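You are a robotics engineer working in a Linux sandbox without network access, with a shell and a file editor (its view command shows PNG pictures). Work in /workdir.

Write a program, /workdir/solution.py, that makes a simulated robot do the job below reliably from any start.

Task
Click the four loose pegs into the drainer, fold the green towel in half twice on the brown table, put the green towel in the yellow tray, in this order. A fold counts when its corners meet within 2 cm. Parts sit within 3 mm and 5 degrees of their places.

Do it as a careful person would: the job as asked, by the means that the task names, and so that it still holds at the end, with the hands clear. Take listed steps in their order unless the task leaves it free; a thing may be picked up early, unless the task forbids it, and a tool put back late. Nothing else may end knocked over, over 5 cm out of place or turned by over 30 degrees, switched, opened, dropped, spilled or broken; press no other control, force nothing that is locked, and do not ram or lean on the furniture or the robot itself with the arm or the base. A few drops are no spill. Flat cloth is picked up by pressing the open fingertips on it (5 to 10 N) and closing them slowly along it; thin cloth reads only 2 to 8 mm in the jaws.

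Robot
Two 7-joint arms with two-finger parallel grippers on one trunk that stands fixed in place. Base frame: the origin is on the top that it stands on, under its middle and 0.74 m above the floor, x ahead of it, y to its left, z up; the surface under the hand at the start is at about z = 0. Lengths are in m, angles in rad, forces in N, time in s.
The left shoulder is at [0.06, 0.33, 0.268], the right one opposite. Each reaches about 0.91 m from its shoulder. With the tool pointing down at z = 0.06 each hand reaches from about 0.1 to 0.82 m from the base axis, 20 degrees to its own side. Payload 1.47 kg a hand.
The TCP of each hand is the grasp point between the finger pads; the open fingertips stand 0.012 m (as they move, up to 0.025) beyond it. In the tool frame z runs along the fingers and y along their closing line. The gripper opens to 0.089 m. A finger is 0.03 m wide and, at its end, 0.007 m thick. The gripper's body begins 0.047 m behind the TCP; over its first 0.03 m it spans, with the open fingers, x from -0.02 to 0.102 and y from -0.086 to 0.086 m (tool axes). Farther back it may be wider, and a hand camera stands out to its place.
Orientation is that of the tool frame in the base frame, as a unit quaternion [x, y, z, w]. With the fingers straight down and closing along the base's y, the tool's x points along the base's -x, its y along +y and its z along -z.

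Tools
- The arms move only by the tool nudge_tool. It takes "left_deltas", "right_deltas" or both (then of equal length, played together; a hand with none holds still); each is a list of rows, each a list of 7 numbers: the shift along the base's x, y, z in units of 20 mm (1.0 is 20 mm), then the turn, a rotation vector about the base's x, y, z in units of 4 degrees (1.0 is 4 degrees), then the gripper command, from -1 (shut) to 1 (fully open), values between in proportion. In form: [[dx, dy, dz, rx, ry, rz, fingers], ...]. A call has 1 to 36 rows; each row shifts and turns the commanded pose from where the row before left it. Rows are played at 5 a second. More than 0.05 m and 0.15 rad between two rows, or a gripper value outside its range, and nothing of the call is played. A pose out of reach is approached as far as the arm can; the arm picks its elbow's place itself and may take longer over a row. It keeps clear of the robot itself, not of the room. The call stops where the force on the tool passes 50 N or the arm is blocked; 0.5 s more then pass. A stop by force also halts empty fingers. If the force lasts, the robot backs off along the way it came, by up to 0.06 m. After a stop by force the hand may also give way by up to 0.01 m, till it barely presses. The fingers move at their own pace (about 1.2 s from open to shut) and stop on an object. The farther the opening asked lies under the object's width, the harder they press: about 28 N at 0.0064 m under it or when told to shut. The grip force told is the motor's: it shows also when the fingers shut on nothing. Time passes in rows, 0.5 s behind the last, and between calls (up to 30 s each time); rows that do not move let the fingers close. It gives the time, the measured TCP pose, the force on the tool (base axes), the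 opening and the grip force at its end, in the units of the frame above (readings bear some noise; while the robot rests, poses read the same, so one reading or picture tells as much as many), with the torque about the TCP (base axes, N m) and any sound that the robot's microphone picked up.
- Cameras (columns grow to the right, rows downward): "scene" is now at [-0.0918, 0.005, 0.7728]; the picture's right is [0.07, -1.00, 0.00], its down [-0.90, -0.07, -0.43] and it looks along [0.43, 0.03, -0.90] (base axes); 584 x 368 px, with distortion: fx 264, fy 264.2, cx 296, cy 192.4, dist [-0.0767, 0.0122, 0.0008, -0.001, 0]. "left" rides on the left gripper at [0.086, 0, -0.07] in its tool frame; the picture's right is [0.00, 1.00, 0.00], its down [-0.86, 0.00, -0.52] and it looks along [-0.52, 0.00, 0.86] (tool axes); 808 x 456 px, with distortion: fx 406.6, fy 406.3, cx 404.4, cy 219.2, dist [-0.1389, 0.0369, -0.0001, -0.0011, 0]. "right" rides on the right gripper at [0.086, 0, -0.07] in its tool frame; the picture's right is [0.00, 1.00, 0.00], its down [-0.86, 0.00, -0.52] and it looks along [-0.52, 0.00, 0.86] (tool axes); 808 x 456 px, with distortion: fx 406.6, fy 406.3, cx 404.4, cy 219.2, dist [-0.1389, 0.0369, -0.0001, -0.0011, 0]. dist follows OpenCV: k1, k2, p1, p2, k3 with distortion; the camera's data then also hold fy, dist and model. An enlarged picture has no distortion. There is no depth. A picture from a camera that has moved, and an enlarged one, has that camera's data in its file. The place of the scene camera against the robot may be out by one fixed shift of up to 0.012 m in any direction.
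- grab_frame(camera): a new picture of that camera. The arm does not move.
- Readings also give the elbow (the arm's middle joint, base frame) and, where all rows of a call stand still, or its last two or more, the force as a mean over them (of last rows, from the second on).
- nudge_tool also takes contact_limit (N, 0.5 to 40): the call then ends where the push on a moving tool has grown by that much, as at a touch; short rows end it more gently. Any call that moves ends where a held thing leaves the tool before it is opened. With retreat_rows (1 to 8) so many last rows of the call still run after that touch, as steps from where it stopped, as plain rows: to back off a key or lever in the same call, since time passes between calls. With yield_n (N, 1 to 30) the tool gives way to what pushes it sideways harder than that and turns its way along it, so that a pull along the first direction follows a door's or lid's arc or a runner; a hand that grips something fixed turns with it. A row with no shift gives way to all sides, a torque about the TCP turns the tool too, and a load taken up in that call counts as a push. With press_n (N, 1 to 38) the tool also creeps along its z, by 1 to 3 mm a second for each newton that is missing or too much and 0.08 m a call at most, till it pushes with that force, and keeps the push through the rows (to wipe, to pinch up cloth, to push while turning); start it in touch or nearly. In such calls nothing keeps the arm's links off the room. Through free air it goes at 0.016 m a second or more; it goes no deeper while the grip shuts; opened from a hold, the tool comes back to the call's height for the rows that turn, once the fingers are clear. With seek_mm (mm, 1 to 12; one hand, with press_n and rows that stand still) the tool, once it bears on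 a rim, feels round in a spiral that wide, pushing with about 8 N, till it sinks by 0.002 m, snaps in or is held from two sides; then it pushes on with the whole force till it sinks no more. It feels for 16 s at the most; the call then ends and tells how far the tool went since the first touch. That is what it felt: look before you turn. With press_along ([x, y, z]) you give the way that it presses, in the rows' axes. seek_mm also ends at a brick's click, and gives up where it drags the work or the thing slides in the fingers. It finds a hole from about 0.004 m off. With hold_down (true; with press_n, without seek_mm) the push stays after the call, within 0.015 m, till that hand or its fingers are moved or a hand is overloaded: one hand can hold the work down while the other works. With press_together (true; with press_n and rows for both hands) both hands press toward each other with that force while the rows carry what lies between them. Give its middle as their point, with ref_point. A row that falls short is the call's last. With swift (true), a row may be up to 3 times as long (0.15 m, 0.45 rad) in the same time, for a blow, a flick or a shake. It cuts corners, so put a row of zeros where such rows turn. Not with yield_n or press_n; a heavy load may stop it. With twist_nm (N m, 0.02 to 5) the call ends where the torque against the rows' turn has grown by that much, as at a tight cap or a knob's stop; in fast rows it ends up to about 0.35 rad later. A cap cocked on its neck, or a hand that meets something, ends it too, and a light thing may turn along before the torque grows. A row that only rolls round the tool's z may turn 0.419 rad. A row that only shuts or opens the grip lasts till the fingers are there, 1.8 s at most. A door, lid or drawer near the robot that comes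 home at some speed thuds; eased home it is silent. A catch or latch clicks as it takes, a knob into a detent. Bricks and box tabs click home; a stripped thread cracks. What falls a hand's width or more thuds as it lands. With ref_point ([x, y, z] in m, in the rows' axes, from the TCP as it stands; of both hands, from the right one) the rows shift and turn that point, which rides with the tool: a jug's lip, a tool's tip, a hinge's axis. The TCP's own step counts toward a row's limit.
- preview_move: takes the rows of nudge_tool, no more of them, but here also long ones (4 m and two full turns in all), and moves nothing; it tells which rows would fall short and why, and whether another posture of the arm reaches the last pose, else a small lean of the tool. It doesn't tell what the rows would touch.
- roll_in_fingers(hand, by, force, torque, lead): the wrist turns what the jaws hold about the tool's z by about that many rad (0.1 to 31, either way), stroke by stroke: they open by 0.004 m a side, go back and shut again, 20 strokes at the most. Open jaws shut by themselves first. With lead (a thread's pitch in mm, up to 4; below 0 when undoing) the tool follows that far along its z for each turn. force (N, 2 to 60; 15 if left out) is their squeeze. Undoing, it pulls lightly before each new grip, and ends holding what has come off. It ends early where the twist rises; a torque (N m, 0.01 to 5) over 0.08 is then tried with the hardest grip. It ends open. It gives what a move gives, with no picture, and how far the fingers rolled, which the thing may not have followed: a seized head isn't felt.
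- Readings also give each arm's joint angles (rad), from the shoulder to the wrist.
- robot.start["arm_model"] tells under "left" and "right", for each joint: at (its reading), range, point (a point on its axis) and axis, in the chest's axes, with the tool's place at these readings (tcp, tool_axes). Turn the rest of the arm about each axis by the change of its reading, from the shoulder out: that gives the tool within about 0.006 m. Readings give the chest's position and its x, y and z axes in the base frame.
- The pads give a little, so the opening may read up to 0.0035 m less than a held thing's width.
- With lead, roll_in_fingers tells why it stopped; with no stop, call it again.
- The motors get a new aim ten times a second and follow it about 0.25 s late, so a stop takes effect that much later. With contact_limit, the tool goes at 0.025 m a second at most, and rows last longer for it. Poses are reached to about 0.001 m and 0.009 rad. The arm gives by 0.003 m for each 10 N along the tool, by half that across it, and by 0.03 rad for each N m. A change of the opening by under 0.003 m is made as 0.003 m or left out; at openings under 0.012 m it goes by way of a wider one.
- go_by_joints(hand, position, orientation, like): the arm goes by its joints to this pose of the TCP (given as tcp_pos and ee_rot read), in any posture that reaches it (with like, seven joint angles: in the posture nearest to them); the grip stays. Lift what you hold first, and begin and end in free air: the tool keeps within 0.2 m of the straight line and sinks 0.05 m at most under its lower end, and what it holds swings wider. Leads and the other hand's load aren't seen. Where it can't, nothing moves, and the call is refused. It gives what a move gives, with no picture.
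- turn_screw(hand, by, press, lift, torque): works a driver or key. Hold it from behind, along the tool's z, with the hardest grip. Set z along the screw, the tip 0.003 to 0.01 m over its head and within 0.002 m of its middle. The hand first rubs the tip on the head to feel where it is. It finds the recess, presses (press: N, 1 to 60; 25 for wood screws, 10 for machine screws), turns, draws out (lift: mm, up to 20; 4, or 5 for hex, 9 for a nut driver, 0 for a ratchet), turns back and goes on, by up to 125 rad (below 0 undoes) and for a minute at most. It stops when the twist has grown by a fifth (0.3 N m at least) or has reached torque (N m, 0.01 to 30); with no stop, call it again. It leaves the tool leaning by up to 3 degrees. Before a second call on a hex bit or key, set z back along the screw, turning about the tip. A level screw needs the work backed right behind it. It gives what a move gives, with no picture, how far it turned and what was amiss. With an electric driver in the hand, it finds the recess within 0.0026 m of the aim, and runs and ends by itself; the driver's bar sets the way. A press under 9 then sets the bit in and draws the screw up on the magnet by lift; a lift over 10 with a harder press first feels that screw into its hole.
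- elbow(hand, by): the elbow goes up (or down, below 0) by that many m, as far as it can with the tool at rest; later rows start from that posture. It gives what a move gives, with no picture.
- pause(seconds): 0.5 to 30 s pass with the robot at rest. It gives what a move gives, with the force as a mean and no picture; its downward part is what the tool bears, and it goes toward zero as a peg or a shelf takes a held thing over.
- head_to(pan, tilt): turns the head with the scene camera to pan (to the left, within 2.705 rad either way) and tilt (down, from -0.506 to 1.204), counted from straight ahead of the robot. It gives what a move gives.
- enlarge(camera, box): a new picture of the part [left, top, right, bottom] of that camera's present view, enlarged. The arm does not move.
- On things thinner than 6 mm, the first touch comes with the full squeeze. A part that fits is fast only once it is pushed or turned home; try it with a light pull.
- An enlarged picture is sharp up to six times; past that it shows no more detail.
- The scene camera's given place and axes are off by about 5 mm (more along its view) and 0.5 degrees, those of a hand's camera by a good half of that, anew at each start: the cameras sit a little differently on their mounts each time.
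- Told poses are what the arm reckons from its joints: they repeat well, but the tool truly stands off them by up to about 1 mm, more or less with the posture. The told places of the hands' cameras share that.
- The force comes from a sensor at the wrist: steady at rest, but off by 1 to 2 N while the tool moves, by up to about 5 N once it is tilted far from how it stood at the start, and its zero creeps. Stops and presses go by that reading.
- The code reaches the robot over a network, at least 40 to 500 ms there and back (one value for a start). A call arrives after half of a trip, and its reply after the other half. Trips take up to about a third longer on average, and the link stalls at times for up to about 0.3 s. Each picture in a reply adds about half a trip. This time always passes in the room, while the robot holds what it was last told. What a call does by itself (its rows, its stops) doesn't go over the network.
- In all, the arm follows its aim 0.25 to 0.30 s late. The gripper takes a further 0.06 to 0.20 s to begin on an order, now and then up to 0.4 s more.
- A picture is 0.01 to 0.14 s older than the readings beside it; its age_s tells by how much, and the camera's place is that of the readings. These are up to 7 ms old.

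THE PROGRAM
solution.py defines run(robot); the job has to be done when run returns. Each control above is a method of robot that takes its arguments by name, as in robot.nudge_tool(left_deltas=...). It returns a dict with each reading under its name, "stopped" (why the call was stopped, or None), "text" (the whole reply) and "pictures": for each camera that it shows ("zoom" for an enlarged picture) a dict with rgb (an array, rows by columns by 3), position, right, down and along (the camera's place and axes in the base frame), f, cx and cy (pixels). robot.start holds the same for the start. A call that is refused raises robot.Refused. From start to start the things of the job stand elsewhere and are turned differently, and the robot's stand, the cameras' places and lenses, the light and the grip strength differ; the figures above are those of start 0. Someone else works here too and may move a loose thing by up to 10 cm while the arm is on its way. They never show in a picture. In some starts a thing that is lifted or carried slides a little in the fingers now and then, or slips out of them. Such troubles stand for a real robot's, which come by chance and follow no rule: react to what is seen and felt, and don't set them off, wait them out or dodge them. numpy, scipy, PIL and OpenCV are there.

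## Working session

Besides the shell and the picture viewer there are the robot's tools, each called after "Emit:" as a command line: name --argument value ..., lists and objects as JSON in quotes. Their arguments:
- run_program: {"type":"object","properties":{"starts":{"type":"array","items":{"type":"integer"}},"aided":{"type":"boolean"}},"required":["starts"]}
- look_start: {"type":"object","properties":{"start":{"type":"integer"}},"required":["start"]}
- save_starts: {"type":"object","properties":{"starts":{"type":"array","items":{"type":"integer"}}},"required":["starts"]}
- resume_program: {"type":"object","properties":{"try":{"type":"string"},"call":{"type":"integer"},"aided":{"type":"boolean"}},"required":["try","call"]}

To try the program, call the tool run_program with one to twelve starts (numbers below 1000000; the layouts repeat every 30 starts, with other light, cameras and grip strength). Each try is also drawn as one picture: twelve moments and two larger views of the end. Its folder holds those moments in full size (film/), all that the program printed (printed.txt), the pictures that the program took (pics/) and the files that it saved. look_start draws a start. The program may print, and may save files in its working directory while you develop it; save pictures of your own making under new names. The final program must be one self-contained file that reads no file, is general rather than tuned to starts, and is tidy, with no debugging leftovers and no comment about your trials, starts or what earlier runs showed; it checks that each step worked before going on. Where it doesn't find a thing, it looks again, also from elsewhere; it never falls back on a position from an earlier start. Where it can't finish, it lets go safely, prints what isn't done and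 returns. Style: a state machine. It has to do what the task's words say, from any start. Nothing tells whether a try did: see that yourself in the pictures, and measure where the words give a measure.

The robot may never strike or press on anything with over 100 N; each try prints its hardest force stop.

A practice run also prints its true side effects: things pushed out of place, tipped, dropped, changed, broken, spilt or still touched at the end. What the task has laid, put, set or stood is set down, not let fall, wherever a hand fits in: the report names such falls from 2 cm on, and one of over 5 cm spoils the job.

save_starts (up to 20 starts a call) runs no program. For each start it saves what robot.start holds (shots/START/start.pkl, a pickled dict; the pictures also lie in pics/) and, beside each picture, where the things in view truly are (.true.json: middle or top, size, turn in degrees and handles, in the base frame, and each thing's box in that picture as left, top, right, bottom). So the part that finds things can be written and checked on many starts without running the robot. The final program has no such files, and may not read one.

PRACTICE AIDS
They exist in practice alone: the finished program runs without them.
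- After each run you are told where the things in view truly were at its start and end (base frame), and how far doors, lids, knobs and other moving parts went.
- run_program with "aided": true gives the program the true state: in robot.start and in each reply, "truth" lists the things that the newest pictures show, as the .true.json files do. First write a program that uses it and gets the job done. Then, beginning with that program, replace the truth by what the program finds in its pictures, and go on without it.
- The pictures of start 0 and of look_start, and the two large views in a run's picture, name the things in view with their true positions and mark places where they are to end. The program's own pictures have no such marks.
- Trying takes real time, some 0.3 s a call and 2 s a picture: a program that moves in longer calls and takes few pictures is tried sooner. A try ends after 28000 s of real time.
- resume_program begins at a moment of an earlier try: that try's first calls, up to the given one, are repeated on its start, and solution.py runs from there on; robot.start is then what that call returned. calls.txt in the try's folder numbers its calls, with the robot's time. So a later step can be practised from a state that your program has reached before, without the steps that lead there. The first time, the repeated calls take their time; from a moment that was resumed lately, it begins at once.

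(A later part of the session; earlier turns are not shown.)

```bash
cd /workdir; cat src/30_things.py src/40_towel.py src/50_job.py
```

```text
# ---------------------------------------------------------------- finding the rigid things
TABLE_SIZE = np.array([0.69, 1.29])
TRAY_SIZE, TRAY_RIM, TRAY_FLOOR = np.array([0.26, 0.20]), 0.022, 0.004
PLATE_SIZE, PLATE_TOP, RACK_SIZE = np.array([0.17, 0.115]), 0.012, np.array([0.135, 0.08])
SOCKETS = np.array([(x, y) for x in (-0.056, 0.0, 0.056) for y in (-0.0288, 0.0288)])
SOCKET_RIM, SOCKET_RADIUS = 0.0315, 0.0095
BLOCK_SIZE, BLOCK_TOP = np.array([0.09, 0.09]), 0.02
SLOTS = np.array(list(itertools.product((-0.025, 0.025), repeat=2)))
PEG_LENGTH, PEG_STUB, COLLAR_RADIUS = 0.095, 0.014, 0.009
ROOM = ((-0.15, -0.95), (0.72, 0.95))


class Box(namedtuple("Box", "centre yaw size")):
    """A rectangle on the table."""

    def place(self, local):
        return self.centre + np.asarray(local) @ np.array([direction(self.yaw), across(direction(self.yaw))])

    def local(self, xy):
        return (np.asarray(xy)[..., :2] - self.centre) @ np.array([direction(self.yaw), across(direction(self.yaw))]).T

    def outside(self, xy):
        """How far points lie outside it; below zero inside."""
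        over = np.abs(self.local(xy)) - self.size / 2
        return np.linalg.norm(np.maximum(over, 0), axis=-1) + np.minimum(over.max(-1), 0)


def placed(poses, points, tangents):
    """An outline given in a thing's own axes, at each of many poses (x, y, yaw)."""
    turns = Rotation.from_rotvec(poses[:, 2:] * UP).as_matrix().transpose(0, 2, 1)
    return points @ turns + at(poses[:, None, :2], 0.0), tangents @ turns


def box_outline(size, z, count):
    shares = np.linspace(-0.42, 0.42, count)
    ways = [(side * np.eye(2)[k], np.eye(2)[1 - k]) for k in (0, 1) for side in (-0.5, 0.5)]
    return (np.array([at((out + share * way) * size, z) for out, way in ways for share in shares]),
            np.array([at(way, 0.0) for _, way in ways for _ in shares]))


def ring_outline(radius, z, count=12):
    spokes = direction(np.arange(count) * 2 * np.pi / count)
    return at(radius * spokes, z), at(across(spokes), 0.0)


def joined(outlines):
    return tuple(np.concatenate(part, -2) for part in zip(*outlines))


def outline_score(views, outline):
    return lambda poses: np.mean([view.edge_match(*placed(poses, *outline)).mean(-1) for view in views], 0)


def blueness(view):
    red, green, blue = view.colours
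    return np.clip(((blue - (red + green) / 2) / (blue + red + 25) - 0.15) / 0.2, 0, 1)


def yellowness(view):
    red, green, blue = view.colours
    hue = (green - blue) / (np.abs(red - blue) + 5)
    return np.clip((hue - 0.6) / 0.1, 0, 1) * (hue < 1.15) * np.clip((green - blue - 45) / 30, 0, 1)


def evidence(views, measure, grid, z):
    return np.max([view.sample(measure(view), grid.level(z)) for view in views], 0)


def best_match(values, grid, pattern, yaws):
    """The pose (x, y, yaw) at which a pattern, a function of a thing's own x and y, best matches a map."""
    reach = Grid((-0.2, -0.2), (0.2, 0.2), grid.step)
    found = []
    for yaw in yaws:
        kernel = pattern(Box(reach.xy.mean((0, 1)), yaw, None).local(reach.xy)).astype(np.float32)
        scores = cv2.filter2D(values, -1, kernel / kernel[kernel > 0].sum(), borderType=cv2.BORDER_CONSTANT)
        _, score, _, cell = cv2.minMaxLoc(scores)
        found.append((score, *grid.place(cell), yaw))
    return np.array(max(found)[1:]), max(found)[0]


def woodness(view):
    red, green, blue = view.colours
    return ((red > 1.15 * green) & (green > 1.05 * blue) & (red > 60)).astype(np.float32)


def find_table(views):
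    """The table's outline: edges with wood on their inner side."""
    outline, within = box_outline(TABLE_SIZE, 0.0, 40), box_outline(TABLE_SIZE - 0.03, 0.0, 40)
    centre = np.zeros(3)
    for axis, low, high in ((1, -0.45, 0.45), (0, 0.0, 0.38), (1, -0.45, 0.45)):
        trials = np.tile(centre, (int((high - low) / 0.0015), 1))
        trials[:, axis] = np.linspace(low, high, len(trials))
        centre = trials[np.argmax(sum((view.edge_match(*placed(trials, *outline))
                                       * view.sample(woodness(view), placed(trials, *within)[0])).mean(-1)
                                      for view in views))]
    return Box(centre[:2], 0.0, TABLE_SIZE)


def find_tray(views, table):
    grid = Grid(*ROOM, 0.005)
    yellow = evidence(views, yellowness, grid, 0.012) * (table.outside(grid.xy) < 0.02)

    def pattern(xy):
        outside = Box(np.zeros(2), 0.0, TRAY_SIZE).outside(xy)
        return (outside < 0) - 1.0 * ((outside > 0.005) & (outside < 0.03))

    pose, score = best_match(yellow, grid, pattern, np.radians(np.arange(0, 180, 4)))
    if score < 0.4:
        return None
    pose, _ = climb(outline_score(views, box_outline(TRAY_SIZE, TRAY_RIM, 12)), pose, (0.002, 0.002, 0.02), 2, 3)
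    return Box(pose[:2], pose[2], TRAY_SIZE)


def socket_outline(middle=(0.0, 0.0)):
    points, tangents = joined([ring_outline(SOCKET_RADIUS, SOCKET_RIM), ring_outline(0.0052, SOCKET_RIM - 0.0015, 8),
                               ring_outline(SOCKET_RADIUS, PLATE_TOP, 8)])
    return points + at(middle, 0.0), tangents


def find_drainer(views, table):
    grid = Grid(*ROOM, 0.0025)
    blue = evidence(views, blueness, grid, 0.022) * (table.outside(grid.xy) < 0)

    def pattern(xy):
        nearest = np.linalg.norm(xy[..., None, :] - SOCKETS, axis=-1).min(-1)
        return (nearest < 0.008) - 0.3 * ((nearest > 0.022) & (nearest < 0.03))

    pose, score = best_match(blue, grid, pattern, np.radians(np.arange(0, 180, 5)))
    if score < 0.3:
        return None
    return max((fit_drainer(views, Box(pose[:2] + step * direction(pose[2]), pose[2], PLATE_SIZE))
                for step in np.unique(SOCKETS[:, 0])), key=lambda found: found[1])[0]


def fit_drainer(views, near):
    """The drainer where it lies within a few mm of near, and how well it shows."""
    outline = joined([box_outline(PLATE_SIZE, PLATE_TOP, 16)] + [socket_outline(middle) for middle in SOCKETS])
    pose, score = climb(outline_score(views, outline), (*near.centre, near.yaw), (0.0015, 0.0015, 0.02), 3, 3)
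    return Box(pose[:2], pose[2], PLATE_SIZE), score


def fit_socket(view, near):
    """The middle of an empty socket that lies within a few mm of near, and how well it shows."""
    score = outline_score([view], socket_outline())
    return climb(lambda xy: score(at(xy, 0.0)), near, (0.0006, 0.0006), 3, 8)


def peg_match(view, feet, axes=UP):
    """How well the view shows pegs with their collars' undersides at feet and their shafts along axes."""
    feet, axes = (part[..., None, :] for part in np.broadcast_arrays(feet, axes))
    side = unit(np.cross(axes, view.position - feet))
    front = np.cross(side, axes)

    def arc(height, radius, half, count):
        angles = np.radians(np.linspace(-half, half, count))[:, None]
        return (feet + height * axes + radius * (np.cos(angles) * front + np.sin(angles) * side),
                np.cos(angles) * side - np.sin(angles) * front)

    heights = np.linspace(0.018, 0.088, 7)[:, None]
    shaft = [(feet + heights * axes + sign * (0.0066 - 0.009 * heights) * side, axes + 0 * heights) for sign in (-1, 1)]
    parts = shaft + [arc(PEG_LENGTH - 0.001, -0.0056, 105, 8), arc(0.004, COLLAR_RADIUS, 100, 6),
                     arc(0.0, COLLAR_RADIUS, 60, 4)]
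    return view.edge_match(*joined(parts)).mean(-1)


def fit_peg(views, near, z, reach=0.004):
    """The place of an upright peg with its collar at height z, within reach of near, and how well it shows."""
    return climb(lambda xy: np.mean([peg_match(view, at(xy, z)) for view in views], 0), near,
                 (0.0008, 0.0008), 3, int(reach / 0.0008))


def find_block(view, table, drainer):
    """The peg block, the pegs in it (the clearest first) and how well it shows; bright peg tops lead to it."""
    grid = Grid(*ROOM, 0.0015)
    top = view.sample(np.log(view.colours[2] + 20), grid.level(BLOCK_TOP + PEG_LENGTH), np.nan)
    spots = np.nan_to_num(cv2.GaussianBlur(top, (0, 0), 2) - cv2.GaussianBlur(top, (0, 0), 4.5))
    spots *= (table.outside(grid.xy) < 0) & (drainer.outside(grid.xy) > 0.01)
    leads = sorted((fit_peg([view], xy, BLOCK_TOP, 0.003) for xy in grid.place(peaks(spots, 5, 60))),
                   key=lambda lead: -lead[1])[:8]
    if not leads:
        return None, [], 0.0
    rim = outline_score([view], box_outline(BLOCK_SIZE, BLOCK_TOP, 10))
    hole, hole_run = ring_outline(0.0058, 0.0)

    def slots(poses):
        places = placed(poses, at(SLOTS, BLOCK_TOP), at(SLOTS, 0.0))[0]
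        return peg_match(view, places), view.edge_match(places[..., None, :] + hole, hole_run).mean(-1)

    def score(poses):
        return 0.4 * rim(poses) + 0.6 * np.maximum(*slots(poses)).mean(-1)

    yaws = np.radians(np.arange(0, 360, 2.0))
    trials = np.concatenate([at(xy - np.linalg.norm(SLOTS[0]) * direction(yaws + np.pi / 4), yaws) for xy, _ in leads])
    pose, quality = climb(score, trials[score(trials).argmax()], (0.001, 0.001, 0.02), 3)
    block = Box(pose[:2], pose[2], BLOCK_SIZE)
    filled, empty = (part[0] for part in slots(pose[None]))
    return block, [block.place(SLOTS[k]) for k in np.argsort(-filled) if filled[k] > max(empty[k], 0.15)], quality


def socket_freeness(views, middle):
    """From 0 to 1: how much of a socket's blue rim, which a peg's collar would cover, the best view shows."""
    rim = ring_outline(0.0055, SOCKET_RIM)[0] + at(middle, 0.0)
    return max(view.sample(blueness(view), rim).mean() for view in views)
# ---------------------------------------------------------------- seeing the towel
Corner = namedtuple("Corner", "tip inward flaw")


def disc(radius):
    cells = int(round(radius))
    return cv2.getStructuringElement(cv2.MORPH_ELLIPSE, (2 * cells + 1, 2 * cells + 1))


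class Cloth:
    """The towel's outline on the table as one view shows it: its green, and the pale stripes next to that."""

    def __init__(self, view, low, high, step=0.0015, z=0.002):
        self.grid = grid = Grid(low, high, step)
        pixels = view.project(grid.level(z))
        self.seen = view.shows(pixels, 1)
        red, green, blue = (sample(plane, pixels) for plane in view.colours)
        tint = (green - red) / (green + red + 10)
        core = (tint > 0.06) & (green > 1.08 * blue) & (green > 22)
        core = cv2.morphologyEx(core.astype(np.uint8), cv2.MORPH_OPEN, disc(0.002 / step))
        beyond = cv2.distanceTransform(1 - core, cv2.DIST_L2, 3) * step
        wood = tint[(beyond < 0.06) & (tint < -0.06) & (blue > 0.35 * green)]
        pale = (tint > (0.52 * np.median(wood) if wood.size else -0.06)) & (blue > 0.52 * green) & (green > 45)
        mask = (core | (pale & (beyond < 0.016))).astype(np.uint8)
        mask = cv2.morphologyEx(cv2.morphologyEx(mask, cv2.MORPH_CLOSE, disc(0.002 / step)), cv2.MORPH_OPEN, disc(1))
        outline = max(cv2.findContours(mask, cv2.RETR_EXTERNAL, cv2.CHAIN_APPROX_NONE)[0], key=cv2.contourArea,
                      default=np.zeros((1, 1, 2), np.int32))
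        self.mask = cv2.drawContours(np.zeros_like(mask), [outline], 0, 1, cv2.FILLED)
        self.cells = outline[:, 0]
        self.outline = grid.place(self.cells)
        self.area = self.mask.sum() * step ** 2

    def covers(self, xy):
        return sample(self.mask, self.grid.cell(xy)) > 0

    def middle(self, near, radius):
        """The middle of the cloth within radius of a place; None if there is little of it."""
        within = np.linalg.norm(self.grid.xy - near, axis=-1) < radius
        covered = self.grid.xy[within & (self.mask > 0)]
        return covered.mean(0) if len(covered) > 0.15 * within.sum() else None

    def angles(self, radius):
        """At each point of the outline: the angle that the cloth fills within radius, and which way it lies."""
        kernel = disc(radius / self.grid.step).astype(np.float32)
        offsets = np.arange(len(kernel), dtype=np.float32) - len(kernel) // 2
        columns, rows = self.cells.T

        def summed(weights, image):
            return cv2.filter2D(image.astype(np.float32), -1, weights, borderType=cv2.BORDER_CONSTANT)[rows, columns]

        return (2 * np.pi * summed(kernel / kernel.sum(), self.mask | ~self.seen),
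                np.arctan2(summed(kernel * offsets[:, None], self.mask), summed(kernel * offsets, self.mask)))

    def branch(self, index, way, reach):
        """The line (a point, its way from the tip, its roughness) that the outline follows from one of its points."""
        points = self.outline[(index + way * np.arange(1 + len(self.outline) // 2)) % len(self.outline)]
        away = np.maximum.accumulate(np.linalg.norm(points - points[0], axis=1))
        part = points[(away > 0.01) & (away < reach)]
        if len(part) < 3:
            return points[0], np.zeros(2), 1.0
        _, spreads, (along, _) = np.linalg.svd(part - part.mean(0), full_matrices=False)
        return part.mean(0), along * np.sign(along @ (part[-1] - points[0])), spreads[1] / np.sqrt(len(part))

    def corner_at(self, index, inward, reach=0.05):
        """A corner's flaw is near 0 where two straight edges meet square in a sharp tip, and over 2 where not."""
        tip = self.outline[index]
        (a, way_a, rough_a), (b, way_b, rough_b) = (self.branch(index, way, reach) for way in (1, -1))
        skew = abs(way_a @ way_b)
        if skew > 0.6 or max(rough_a, rough_b) > 0.004:
            return Corner(tip, inward, 8.0)
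        meeting = a + way_a * np.linalg.solve(np.transpose([way_a, -way_b]), b - a)[0]
        blunt = np.linalg.norm(self.outline - meeting, axis=1).min()
        flaw = skew / 0.14 + (rough_a + rough_b) / 0.002 + blunt / 0.005
        if flaw < 2.5:
            tip, inward = self.outline[np.linalg.norm(self.outline - meeting, axis=1).argmin()], heading(way_a + way_b)
        return Corner(tip, float(inward), float(min(flaw, 8.0)))

    def corners(self, radius=0.03, widest=np.radians(150)):
        """The outline's corners, the sharpest first."""
        angles, inward = self.angles(radius)
        found = []
        for k in np.argsort(angles):
            near = np.linalg.norm(self.outline - self.outline[k], axis=1) < 0.6 * radius
            if angles[k] > widest:
                break
            if angles[k] <= angles[near].min() and not near[found].any():
                found.append(k)
        return [self.corner_at(k, inward[k]) for k in found]

    def box(self):
        """The smallest rectangle round the outline, its longer side first."""
        centre, size, angle = cv2.minAreaRect(self.outline.astype(np.float32))
        return Box(np.array(centre), np.radians(angle + 90 * (size[1] > size[0])), np.sort(size)[::-1])
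# ---------------------------------------------------------------- the job: looking round
def lookout(hand, x=0.42, y=0.28):
    return Pose(np.array([x, y * SIDE[hand], 0.38]), 0.0, np.radians([12, 0]))


class Worker:
    """What all states share: the arms, what has been found, and looking round."""

    def __init__(self, robot):
        self.arms = Arms(robot)
        self.table = self.tray = self.drainer = self.block = self.head_view = None
        self.calibrated = set()

    def begin(self):
        for hand in sorted(HANDS, key=lambda hand: -abs(self.arms.place(hand)[1])):
            self.arms.take_posture(hand, lookout(hand))
        self.arms.call("head_to", pan=0.0, tilt=1.12)
        return self.survey

    def calibrated_look(self, hand):
        """A picture with the fingers open, which also tells how the camera sits if that isn't known yet."""
        arms = self.arms
        picture = arms.picture(hand)
        mount = None if hand in self.calibrated else find_mount(View(picture))
        if mount is not None:
            arms.mount[hand] = mount
            self.calibrated.add(hand)
        return hand_view(picture, arms.place(hand), arms.mount[hand])

    def look_round(self, x=0.42, y=0.28):
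        """Pictures of the whole table from both hands, with open and with shut fingers, and from the head."""
        arms = self.arms
        for hand in HANDS:
            if distance(arms.place(hand), lookout(hand, x, y).p) > 0.01 or arms.opening(hand) < 0.085:
                arms.swing_to(hand, lookout(hand, x, y), opening=MAX_OPENING)
        arms.grip({hand: MAX_OPENING for hand in HANDS})
        views = [self.calibrated_look(hand) for hand in HANDS]
        arms.grip({hand: 0.012 for hand in HANDS})
        return views + [arms.look(camera) for camera in (*HANDS, "scene")]

    def note_drainer(self, drainer):
        """Keeps the drainer's pose, its sockets numbered as before."""
        if self.drainer is not None and abs(wrap(drainer.yaw - self.drainer.yaw)) > np.pi / 2:
            drainer = drainer._replace(yaw=drainer.yaw + np.pi)
        self.drainer = drainer

    def survey_things(self):
        """Finds the table and what stands on it, looking again from elsewhere if something is missed."""
        for spot in ((0.42, 0.28), (0.36, 0.17), (0.40, 0.38)):
            views = self.look_round(*spot)
            self.table = self.table or find_table(views)
            tray, drainer = find_tray(views, self.table), find_drainer(views[:-1], self.table)
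            if tray and drainer:
                self.tray, self.head_view = tray, views[-1]
                self.note_drainer(drainer)
                return views
        raise Setback("the tray or the drainer was not found")
```

```bash
cd /workdir; cat src/55_pegs.py src/58_room.py; cat dev/res.py dev/folds.py dev/flow.py dev/vw.py
```

```text
# ---------------------------------------------------------------- the job: the pegs
PEG_GRIP = 0.092            # TCP above the collar's underside: the top is held, the hand clears other pegs
CARRY_Z, PEG_OPENING = 0.26, 0.03
PEG_LEANS, PEG_TURNS = np.radians([-15, -7, 0]), np.radians([0, 25, -25, 50, -50, 75, -75, 100, -100])


class PegWorker(Worker):
    """The states that take the pegs from the block and click them into the drainer."""

    def __init__(self, robot):
        super().__init__(robot)
        self.free_sockets = None
        self.hand, self.lean, self.turn = None, PEG_LEANS[0], 0.0

    def over(self, xy, z, outward=0.0):
        """The peg hand above a place; with no turn its camera is on the far side from the arm's base."""
        az = radial(self.hand, xy) + self.turn
        return Pose(at(xy + outward * direction(az), z), az, self.lean * direction(az))

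    def choose_attitude(self, way, leans=None, turns=PEG_TURNS):
        """Sets the first lean and turn with which the hand can go the way."""
        for self.turn, self.lean in itertools.product(turns, [self.lean] if leans is None else leans):
            poses = way()
            if self.arms.reachable({self.hand: swing(self.hand, self.arms.pose(self.hand), poses[0]) + poses[1:]}):
                return poses
        raise Setback("the hand cannot get there")

    def view_from_above(self, xy, z, outward, leans=None, **options):
        self.arms.swing_to(self.hand, *self.choose_attitude(lambda: [self.over(xy, z, outward)], leans), **options)

    def survey(self):
        views = self.survey_things()
        block, pegs, quality = max((find_block(view, self.table, self.drainer) for view in views),
                                   key=lambda found: found[2])
        if quality < 0.25 or not pegs:
            raise Setback("no peg was found")
        self.block = block
        self.hand = min(HANDS, key=lambda hand: max(distance(BASE[hand], box.centre) for box in (block, self.drainer)))
        return self.fetch_peg if self.free_sockets is not None else self.count_sockets

    def count_sockets(self):
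        views = []
        for outward in (0.10, 0.05):
            self.view_from_above(self.drainer.centre, CARRY_Z, outward, PEG_LEANS, opening=MAX_OPENING)
            views.append(self.calibrated_look(self.hand))
        self.follow_drainer(views)
        freeness = [socket_freeness(views, middle) for middle in self.drainer.place(SOCKETS)]
        note("freeness", np.round(freeness, 2))
        self.free_sockets = [k for k, value in enumerate(freeness) if value > 0.5]
        return self.fetch_peg

    def follow_drainer(self, views):
        """Finds the drainer afresh in close pictures; it may have been moved."""
        drainer, score = fit_drainer(views, self.drainer)
        note("drainer", score, drainer.centre - self.drainer.centre)
        if score < 0.2:
            drainer = find_drainer(views, self.table) or find_drainer([self.arms.look("scene")], self.table)
        if drainer is None:
            raise Setback("the drainer was not found")
        self.note_drainer(drainer)

    def fetch_peg(self):
        arms, hand = self.arms, self.hand
        if not self.free_sockets:
            return self.pegs_done
        self.view_from_above(self.block.centre, 0.21, 0.04, PEG_LEANS, opening=MAX_OPENING)
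        block, pegs, quality = find_block(arms.look(hand), self.table, self.drainer)
        note("block", quality, len(pegs))
        if quality < 0.25 or not pegs:
            raise Setback("the block is no longer where it was")
        self.block, peg = block, pegs[0]
        nearest = min(distance(socket, BASE[hand]) for socket in self.drainer.place(SOCKETS[self.free_sockets]))
        arms.asked[hand] = PEG_OPENING
        self.choose_attitude(lambda: [self.over(peg, z) for z in (0.165, BLOCK_TOP + PEG_GRIP - 0.012, CARRY_Z)],
                             PEG_LEANS[:1] if nearest < 0.19 else PEG_LEANS)
        arms.go(hand, self.over(peg, 0.165), step=0.02)
        peg, score = fit_peg([arms.look(hand)], peg, BLOCK_TOP)
        note("peg", peg, score, np.degrees(self.lean))
        if score < 0.25:
            return self.again(self.fetch_peg, "the peg is no longer where it was")
        if arms.go(hand, self.over(peg, 0.15), self.over(peg, BLOCK_TOP + PEG_GRIP), contact_limit=6):
            raise Setback("the fingers met something above the peg")
        arms.grip({hand: 0.0})
        if not self.holds_peg():
            raise Setback("the fingers missed the peg")
        arms.go(hand, self.over(peg, 0.14), step=0.012)
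        arms.go(hand, self.over(peg, CARRY_Z), step=0.03)
        return self.seat_peg

    def holds_peg(self):
        return 0.008 < self.arms.opening(self.hand) < 0.016

    def seat_peg(self):
        arms, hand = self.arms, self.hand
        self.view_from_above(self.drainer.centre, CARRY_Z, 0.07, step=0.035)
        self.follow_drainer([arms.look(hand)])
        socket = self.drainer.place(SOCKETS[self.free_sockets[0]])
        others = np.delete(self.drainer.place(SOCKETS), self.free_sockets, 0) - socket
        sights = direction(radial(hand, socket) + PEG_TURNS)
        hidden = np.any((sights @ others.T > 0) & (sights @ others.T < 0.085) & (np.abs(across(sights) @ others.T) < 0.02), 1)
        way = self.choose_attitude(lambda: [self.over(socket, z) for z in (CARRY_Z, 0.165, 0.112)],
                                   turns=PEG_TURNS[~hidden])
        arms.go(hand, *way[:2], step=0.03)
        if not self.holds_peg():
            raise Setback("the peg slipped out")
        view = arms.look(hand)
        socket, score = fit_socket(view, socket)
        tcp = arms.place(hand)
        (hang,), _ = climb(lambda hangs: peg_match(view, tcp - hangs * UP), (PEG_GRIP + 0.01,), (0.001,), 3, 15)
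        seated = SOCKET_RIM + hang
        note("socket", socket, score, "held", hang, np.degrees(self.turn))
        if score < 0.25:
            arms.go(hand, self.over(tcp[:2], CARRY_Z))
            return self.again(self.seat_peg, "the socket is no longer where it was")
        arms.go(hand, self.over(socket, 0.16), self.over(socket, seated), contact_limit=4)
        arms.heard = ""
        arms.press(hand, 8, 5)
        note("first", arms.place(hand) - at(socket, seated), arms.heard)
        if arms.place(hand)[2] > seated + 0.01:
            arms.press(hand, 10, 4, seek_mm=6)
            socket = arms.place(hand)[:2]
            note("seek", arms.place(hand) - at(socket, seated), arms.heard, arms.reading["text"][:200])
        shifted = np.zeros(2)
        for force in (17, 24, 30):
            if "snap" in arms.heard:
                break
            drift = socket - arms.place(hand)[:2]
            arms.press(hand, force, 7, drift)
            shifted += drift
            note("press", force, arms.place(hand) - at(socket, seated), arms.heard)
        clicked = "snap" in arms.heard
        arms.press(hand, 1.5, 5, -shifted)
        note("relief", arms.place(hand) - at(socket, seated), arms.force(hand))
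        if not clicked:
            raise Setback("the peg did not click")
        self.free_sockets.pop(0)
        arms.grip({hand: PEG_OPENING})
        arms.go(hand, arms.shifted(hand, 0.09 * UP), step=0.03)
        return self.fetch_peg
# ---------------------------------------------------------------- the job: room for the towel
CLEAR_Z = 0.19              # at this height the fingers clear the drainer's pegs
PATCH = np.array([0.28, 0.45])      # the free table that the towel needs
RIM_GRIP_Z, RIM_OPENING = 0.036, 0.026


def spread_over(box):
    return box.place(box.size * np.array(list(itertools.product(np.linspace(-0.5, 0.5, 13), repeat=2))))


class RoomMaker(Worker):
    """Chooses a free patch of table for the towel; slides the tray out of it and, later, back."""

    def __init__(self, robot):
        super().__init__(robot)
        self.far = self.mid = self.tray_home = None

    def spot(self, ahead, left, z):
        """A place counted from the middle of the patch's far edge."""
        return np.array([self.far + ahead, self.mid + left, z])

    def park(self, *hands):
        """Takes empty hands up and out of the head's view of the patch."""
        arms = self.arms
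        rests = {hand: easy(hand, (0.36, SIDE[hand] * max(SIDE[hand] * self.mid + 0.38, 0.22), 0.26), 0.0) for hand in hands}
        ways = {hand: self.route(hand, rest) for hand, rest in rests.items() if distance(arms.place(hand), rest.p) > 0.01}
        if ways:
            arms.travel(ways)
        for hand in hands:
            if abs(arms.reading[hand + "_joint angles"][2]) > 0.5:
                note("posture", hand, arms.reading[hand + "_joint angles"])
                arms.take_posture(hand, rests[hand])

    def route(self, hand, goal):
        """A way over everything that stands on the table, to a pose or, if that is low, to above it."""
        start, end = (pose if pose.p[2] > CLEAR_Z else easy(hand, at(pose.p, CLEAR_Z), pose.az)
                      for pose in (self.arms.pose(hand), goal))
        return [start] + swing(hand, start, end, 4)

    def tray_hand(self):
        return "left" if self.tray.centre[1] > self.drainer.centre[1] else "right"

    def tray_place(self, patch):
        """The nearest place for the tray that is outside the patch and handy for its arm; or None."""
        base, outline = BASE[self.tray_hand()], spread_over(self.tray)
        shifts = sorted(itertools.product(np.arange(0, 0.16, 0.015), SIDE[self.tray_hand()] * np.arange(0, 0.36, 0.015)),
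                        key=lambda shift: np.hypot(*shift))
        for shift in np.array(shifts):
            moved = self.tray._replace(centre=self.tray.centre + shift)
            if (patch.outside(outline + shift).min() > 0 and distance(moved.centre, base) > 0.268
                    and self.table.outside(outline + shift).max() < 0.03
                    and (not shift.any() or moved.outside(base) > 0.085)):
                return moved
        return None

    def make_room(self):
        self.far = min(self.table.centre[0] + TABLE_SIZE[0] / 2 - 0.045, 0.44)
        fixed = np.concatenate([spread_over(box) for box in (self.drainer, self.block)])
        plans = []
        for mid in np.arange(-0.33, 0.335, 0.01):
            patch = Box(np.array([self.far - 0.11, mid]), 0.0, PATCH)
            between = (mid - self.drainer.centre[1]) * SIDE[self.tray_hand()] > 0
            place = between and patch.outside(fixed).min() > 0 and self.tray_place(patch)
            if place:
                slide = distance(place.centre, self.tray.centre)
                elbow_room = min(patch.outside(spread_over(self.drainer)).min(), 0.015)
                plans.append((abs(mid) + 0.3 * slide + 0.08 * (slide > 0) - 3 * elbow_room, mid, place))
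        if not plans:
            raise Setback("there is no room for the towel")
        _, self.mid, place = min(plans, key=lambda plan: plan[0])
        note("plan", self.far, self.mid, "tray", self.tray.centre, "->", place.centre)
        if distance(place.centre, self.tray.centre) > 0:
            self.slide_tray(place.centre)
        return self.take_corner

    def look_at_tray(self):
        """Finds the tray afresh with the hand's camera; gives the view."""
        hand = self.tray_hand()
        for outward in (0.08, 0.14):
            place = self.tray.centre + outward * direction(radial(hand, self.tray.centre))
            place[1] = np.clip(place[1], *(self.table.centre[1] + np.array([-0.55, 0.55])))
            self.arms.go(hand, *self.route(hand, easy(hand, at(place, 0.33))), opening=MAX_OPENING)
            view = self.arms.look(hand)
            tray = find_tray([view], self.table)
            if tray:
                self.tray = tray
                return view
        raise Setback("the tray is no longer where it was")

    def slide_tray(self, goal):
        """Takes the tray by its rim, where the towel is not in the way, and slides it to the goal."""
        arms, hand = self.arms, self.tray_hand()
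        view = self.look_at_tray()
        self.tray_home = self.tray_home or self.tray
        shift = goal - self.tray.centre
        way = [np.zeros(2), shift * ((1, 0) if shift[0] > 0 else (0, 1)), shift]
        towel = Cloth(view, self.tray.centre - 0.24, self.tray.centre + 0.24, 0.002, z=0.012)
        grips = []
        for axis, sign, share, turn in itertools.product((0, 1), (-1, 1), (-0.25, 0.0, 0.25), (-1, 1)):
            xy = self.tray.place((TRAY_SIZE - 0.004) * np.roll((sign / 2, share), axis))
            az = self.tray.yaw + (axis + turn) * np.pi / 2
            reaches = [distance(xy + step, BASE[hand]) for step in way]
            twist = max(abs(wrap(az - radial(hand, xy + step))) for step in way)
            ends = [Box(xy + step, az, None).place([(0.105, 0.0), (0.0, 0.07), (0.0, -0.07)]) for step in way]
            if 0.225 < min(reaches) and max(reaches) < 0.66 and twist < 2.1 and self.has_room(np.concatenate(ends)):
                free = np.linalg.norm(towel.outline - xy, axis=1).min() * (-1 if towel.covers(xy) else 1)
                grips.append((min(free, 0.04) - 0.01 * abs(share) - 0.002 * twist, xy, az))
        if not grips:
            raise Setback("the tray's rim cannot be reached")
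        _, xy, az = max(grips, key=lambda grip: grip[0])
        arms.go(hand, easy(hand, at(xy, 0.15), az), Pose(at(xy, 0.06), az), opening=RIM_OPENING)
        if arms.go(hand, Pose(at(xy, RIM_GRIP_Z), az), contact_limit=5):
            raise Setback("the fingers met something at the tray's rim")
        arms.grip({hand: 0.0})
        note("rim", xy, az, arms.opening(hand), arms.force(hand))
        if not 0.0005 < arms.opening(hand) < 0.008:
            raise Setback("the fingers missed the tray's rim")
        arms.go(hand, *(Pose(at(xy + step, RIM_GRIP_Z + 0.001), az) for step in way[1:]), step=0.012)
        note("slid", arms.force(hand))
        arms.grip({hand: RIM_OPENING})
        arms.go(hand, arms.shifted(hand, 0.1 * UP), step=0.03)
        self.tray = self.tray._replace(centre=goal)
        self.look_at_tray()
        note("tray now", self.tray.centre - goal, self.tray.yaw)
        if distance(self.tray.centre, goal) > 0.02:
            raise Setback("the tray did not follow")

    def has_room(self, points):
        """Whether parts of a low hand may be there: clear of the drainer's pegs and of walls behind the table."""
        return (self.drainer._replace(size=RACK_SIZE).outside(points).min() > 0 and points[:, 0].max() < 0.59
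                and np.abs(points[:, 1] - self.table.centre[1]).max() < TABLE_SIZE[1] / 2)
# res.py RUN_startS STATE [k] : appends the job's state at the k-th entry of STATE to solution.py; prints the call to resume from
import sys,pickle,base64
S=[]
with open(f'/workdir/runs/{sys.argv[1]}/states.pkl','rb') as f:
    while True:
        try: S.append(pickle.load(f))
        except EOFError: break
s=[s for s in S if s['state']==sys.argv[2]][int(sys.argv[3]) if len(sys.argv)>3 else -1]
open('/workdir/solution.py','a').write(f'\nRESUME={base64.b64encode(pickle.dumps(s))!r}\n'); print('call',s['call'])
# folds.py RUN : true corners through the folding stages (mm)
import re,glob,sys,numpy as np,itertools
def spread(C): return max(np.linalg.norm(a-b) for a,b in itertools.combinations(C,2))
for f in sorted(glob.glob(f'/workdir/runs/{sys.argv[1]}_*/log.txt')):
    L=open(f).read().split('\n'); name=f.split('start')[1][:-8]; st=''
    for i,l in enumerate(L):
        p=l.split()
        if len(p)<4: continue
        if p[3]=='state': st=p[4]; k=0
        if p[3]=='TRUTH' and st in('take_edge','fold_once','fold_twice','carry') and 'SETBACK' not in L[i-1]:
            C=np.array(eval(p[4]))*1000; k+=1
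            a=lambda v:'('+' '.join(f'{x:.0f}' for x in v)+')'
            if st=='take_edge': print(name,p[2],'flat  z',a(C[:,2]),'sides',a([np.linalg.norm((C[i]-C[(i+1)%4])[:2]) for i in range(4)]),'diag',a([np.linalg.norm((C[i]-C[i+2])[:2]) for i in range(2)]),'x',a(C[:,0]))
            elif st=='fold_once' and k==1: print(name,p[2],' lying',a(C[C[:,2].argsort()[:2]].ravel()))
            elif st=='fold_twice' and k==1: print(name,p[2],' strip 0-1',a(C[0]-C[1]),'3-2',a(C[3]-C[2]),'z',a(C[:,2]),'y',a(C[:,1]))
            elif st=='carry' and k in(1,4): print(name,p[2],' packet' if k==1 else ' tray  ',' '.join(a(c-[*C[:,:2].mean(0),0]) for c in C),f'3D {spread(C):.0f} xy {spread(C[:,:2]):.0f} top {float(p[8])*1000:.0f}')
# flow.py RUN : compact story of the spreading in each try
import re,glob,sys
for f in sorted(glob.glob(f'/workdir/runs/{sys.argv[1]}_*/log.txt')):
    st='';out=[]
    for l in open(f):
        p=l.split()
        if len(p)<4: continue
        if p[3]=='state':
            st=p[4]
            if st in('fold_once','fold_twice','carry','tidy_up','lay_out'): out.append(f'[{st} {p[1]}]')
        elif p[3]=='corner':
            m=re.search(r'\] \S+ (\S+)\) true#(\d) (\d+)mm z(\S+)',l)
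            out.append(f"{st.split('_')[1][:2].upper()}{p[4][0]}{p[2]}:"+(f"#{m[2]}/{m[3]}mm/f{float(m[1]):.0f}" if m else 'None' if 'None' in l else '?'))
        elif p[3]=='pinched': out[-1:]=[(out[-1] if out else '')+f"/w{float(p[-1])*1e4:.0f}"]
        elif p[3]=='stretch': out.append(f'S{float(p[4])*100:.0f}')
        elif p[3]=='unreachable': out.append('unreach')
        elif p[3]=='SETBACK': out.append('!!'+' '.join(p[4:]).replace('the ','').replace("towel's ",'')[:28]+f'({p[2]})')
    print(f.split('start')[1][:-8],' '.join(out))
# vw.py cols width run:n,n,n run:n ...  -> view/a.png  (true corners marked when known)
from sv import *; from mont import *
ns=load_src(); ims=[];lab=[]; w=int(sys.argv[2])
for a in sys.argv[3:]:
    run,ns_=a.split(':'); R=recs(run); idx=[]
    for n in ns_.split(','): idx+=list(range(int(n.split('-')[0]),int(n.split('-')[-1])+1))
    for n in idx:
        if n in R:
            im=R[n]['pic']['rgb'][:,:,::-1].copy(); k=w/im.shape[1]; im=cv2.resize(im,(w,int(k*im.shape[0])),interpolation=cv2.INTER_AREA)
            for t in R[n].get('truth') or []:
                if 'own_corners' in t:
                    for i,p in enumerate(view_of(ns,R[n]).project(np.array(t['own_corners']))*k):
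                        if abs(p).max()<3000: p=tuple(int(v) for v in p); cv2.circle(im,p,3,(0,0,255),-1); cv2.putText(im,str(i),(p[0]+4,p[1]),0,.45,(255,255,255),1)
            ims.append(im); lab.append(f"{run.split('start')[-1]}:{n} {R[n]['cam']}")
cv2.imwrite('/workdir/view/a.png',mont(ims,int(sys.argv[1]),lab))
```

```bash
cd /workdir; python dev/folds.py 029 | grep flat; grep -h "state take_edge" runs/029_*/log.txt /dev/null -H | cut -c1-100; ls runs/029_start135; cat dev/build.py dev/sv.py
```

```text
120 v52 flat  z (1 13 7 13) sides (249 337 263 361) diag (462 401) x (452 206 184 447)
125 v23 flat  z (19 13 1 1) sides (253 363 274 351) diag (452 435) x (195 448 463 189)
125 v36 flat  z (13 12 4 12) sides (263 363 265 353) diag (458 432) x (187 450 461 196)
125 v45 flat  z (1 8 16 12) sides (259 338 204 362) diag (420 418) x (450 192 238 442)
128 v42 flat  z (11 1 1 12) sides (267 373 264 347) diag (462 432) x (167 434 435 173)
135 v35 flat  z (3 1 10 20) sides (220 370 255 339) diag (432 420) x (161 377 448 193)
137 v57 flat  z (5 1 1 8) sides (251 336 268 349) diag (466 389) x (159 405 425 159)
145 v45 flat  z (14 1 1 15) sides (262 376 250 333) diag (457 416) x (178 440 443 196)
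runs/029_start120/log.txt:c226 t383 v43 state take_edge 724
runs/029_start120/log.txt:c272 t472 v51 state take_edge 904
runs/029_start121/log.txt:c143 t198 v30 state take_edge 330
runs/029_start125/log.txt:c120 t235 v22 state take_edge 545
runs/029_start125/log.txt:c192 t366 v35 state take_edge 858
runs/029_start125/log.txt:c249 t479 v44 state take_edge 1104
runs/029_start128/log.txt:c161 t239 v33 state take_edge 415
runs/029_start128/log.txt:c207 t325 v41 state take_edge 587
runs/029_start129/log.txt:c197 t377 v39 state take_edge 693
runs/029_start129/log.txt:c244 t485 v47 state take_edge 926
runs/029_start135/log.txt:c183 t324 v34 state take_edge 816
runs/029_start137/log.txt:c295 t514 v56 state take_edge 1092
runs/029_start145/log.txt:c222 t370 v44 state take_edge 732
calls.txt
film
film.png
log.txt
pics
printed.txt
solution.py
states.pkl
views.pkl
import glob,sys,os
# build.py [extra files...] : concatenates src/*.py (+ extras) into solution.py ; --only N keeps files with prefix < N
args=sys.argv[1:]; lim=100; out='/workdir/solution.py'
if args and args[0]=='--only': lim=int(args[1]); args=args[2:]
if args and args[0]=='--out': out=args[1]; args=args[2:]
fs=[f for f in sorted(glob.glob('/workdir/src/*.py')) if int(os.path.basename(f)[:2])<lim]+args
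open(out,'w').write('\n\n'.join(open(f).read().rstrip('\n')+'\n' for f in fs))
import pickle,glob,json,sys,os
sys.path.insert(0,'/workdir/dev')
def load_src(lim=100):
    ns={}
    for f in sorted(glob.glob('/workdir/src/*.py')):
        if int(os.path.basename(f)[:2])<lim: exec(compile(open(f).read(),f,'exec'),ns)
    return ns
def surveys(pat='014'):
    out={}
    for d in glob.glob(f'/workdir/runs/{pat}_start*'):
        if os.path.exists(d+'/survey.pkl'): out[int(d.split('start')[-1])]=pickle.load(open(d+'/survey.pkl','rb'))
    return dict(sorted(out.items()))
def views(ns,sv):
    import numpy as np
    V={}
    for h in ns['HANDS']:
        m=ns['find_mount'](ns['View'](sv[h+'_open']))
        if m is None: print('no mount',h); m=np.zeros(6)
        for k in ('_open','_shut'): V[h+k]=ns['hand_view'](sv[h+k],np.array(sv['reading'][h+'_tcp_pos']),m)
    V['scene']=ns['View'](sv['scene']); return V
def truth(s,extra=()):
    out=[]
    for f in glob.glob(f'/workdir/shots/{s}/pics/*.true.json'):
        d=json.load(open(f)); out+=d if isinstance(d,list) else d.get('things',[])
    out+=list(extra); u={}
    for t in out: u[t['name']+str(t.get('centre'))]=t
    return list(u.values())
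def get(T,name,key='centre'): return [t for t in T if t['name']==name and key in t]
def rundir(pat):
    return sorted(glob.glob('/workdir/runs/'+pat+('' if 'start' in pat else '*')))[-1]
def recs(pat):
    import cv2
    out={}
    with open(rundir(pat)+'/views.pkl','rb') as f:
        while True:
            try: r=pickle.load(f)
            except EOFError: break
            r['pic']['rgb']=cv2.imdecode(r['pic']['rgb'],1); out[r['n']]=r
    return out
def view_of(ns,r):
    return ns['hand_view'](r['pic'],r['tcp'][r['cam']],r['mount']) if r['cam']!='scene' and not r['zoom'] else ns['View'](r['pic'])
```

```bash
cd /workdir/dev; python vw.py 3 620 029_start120:52 029_start125:23 029_start128:42 029_start135:35 029_start137:57 029_start145:45
```

```text
(no output)
```

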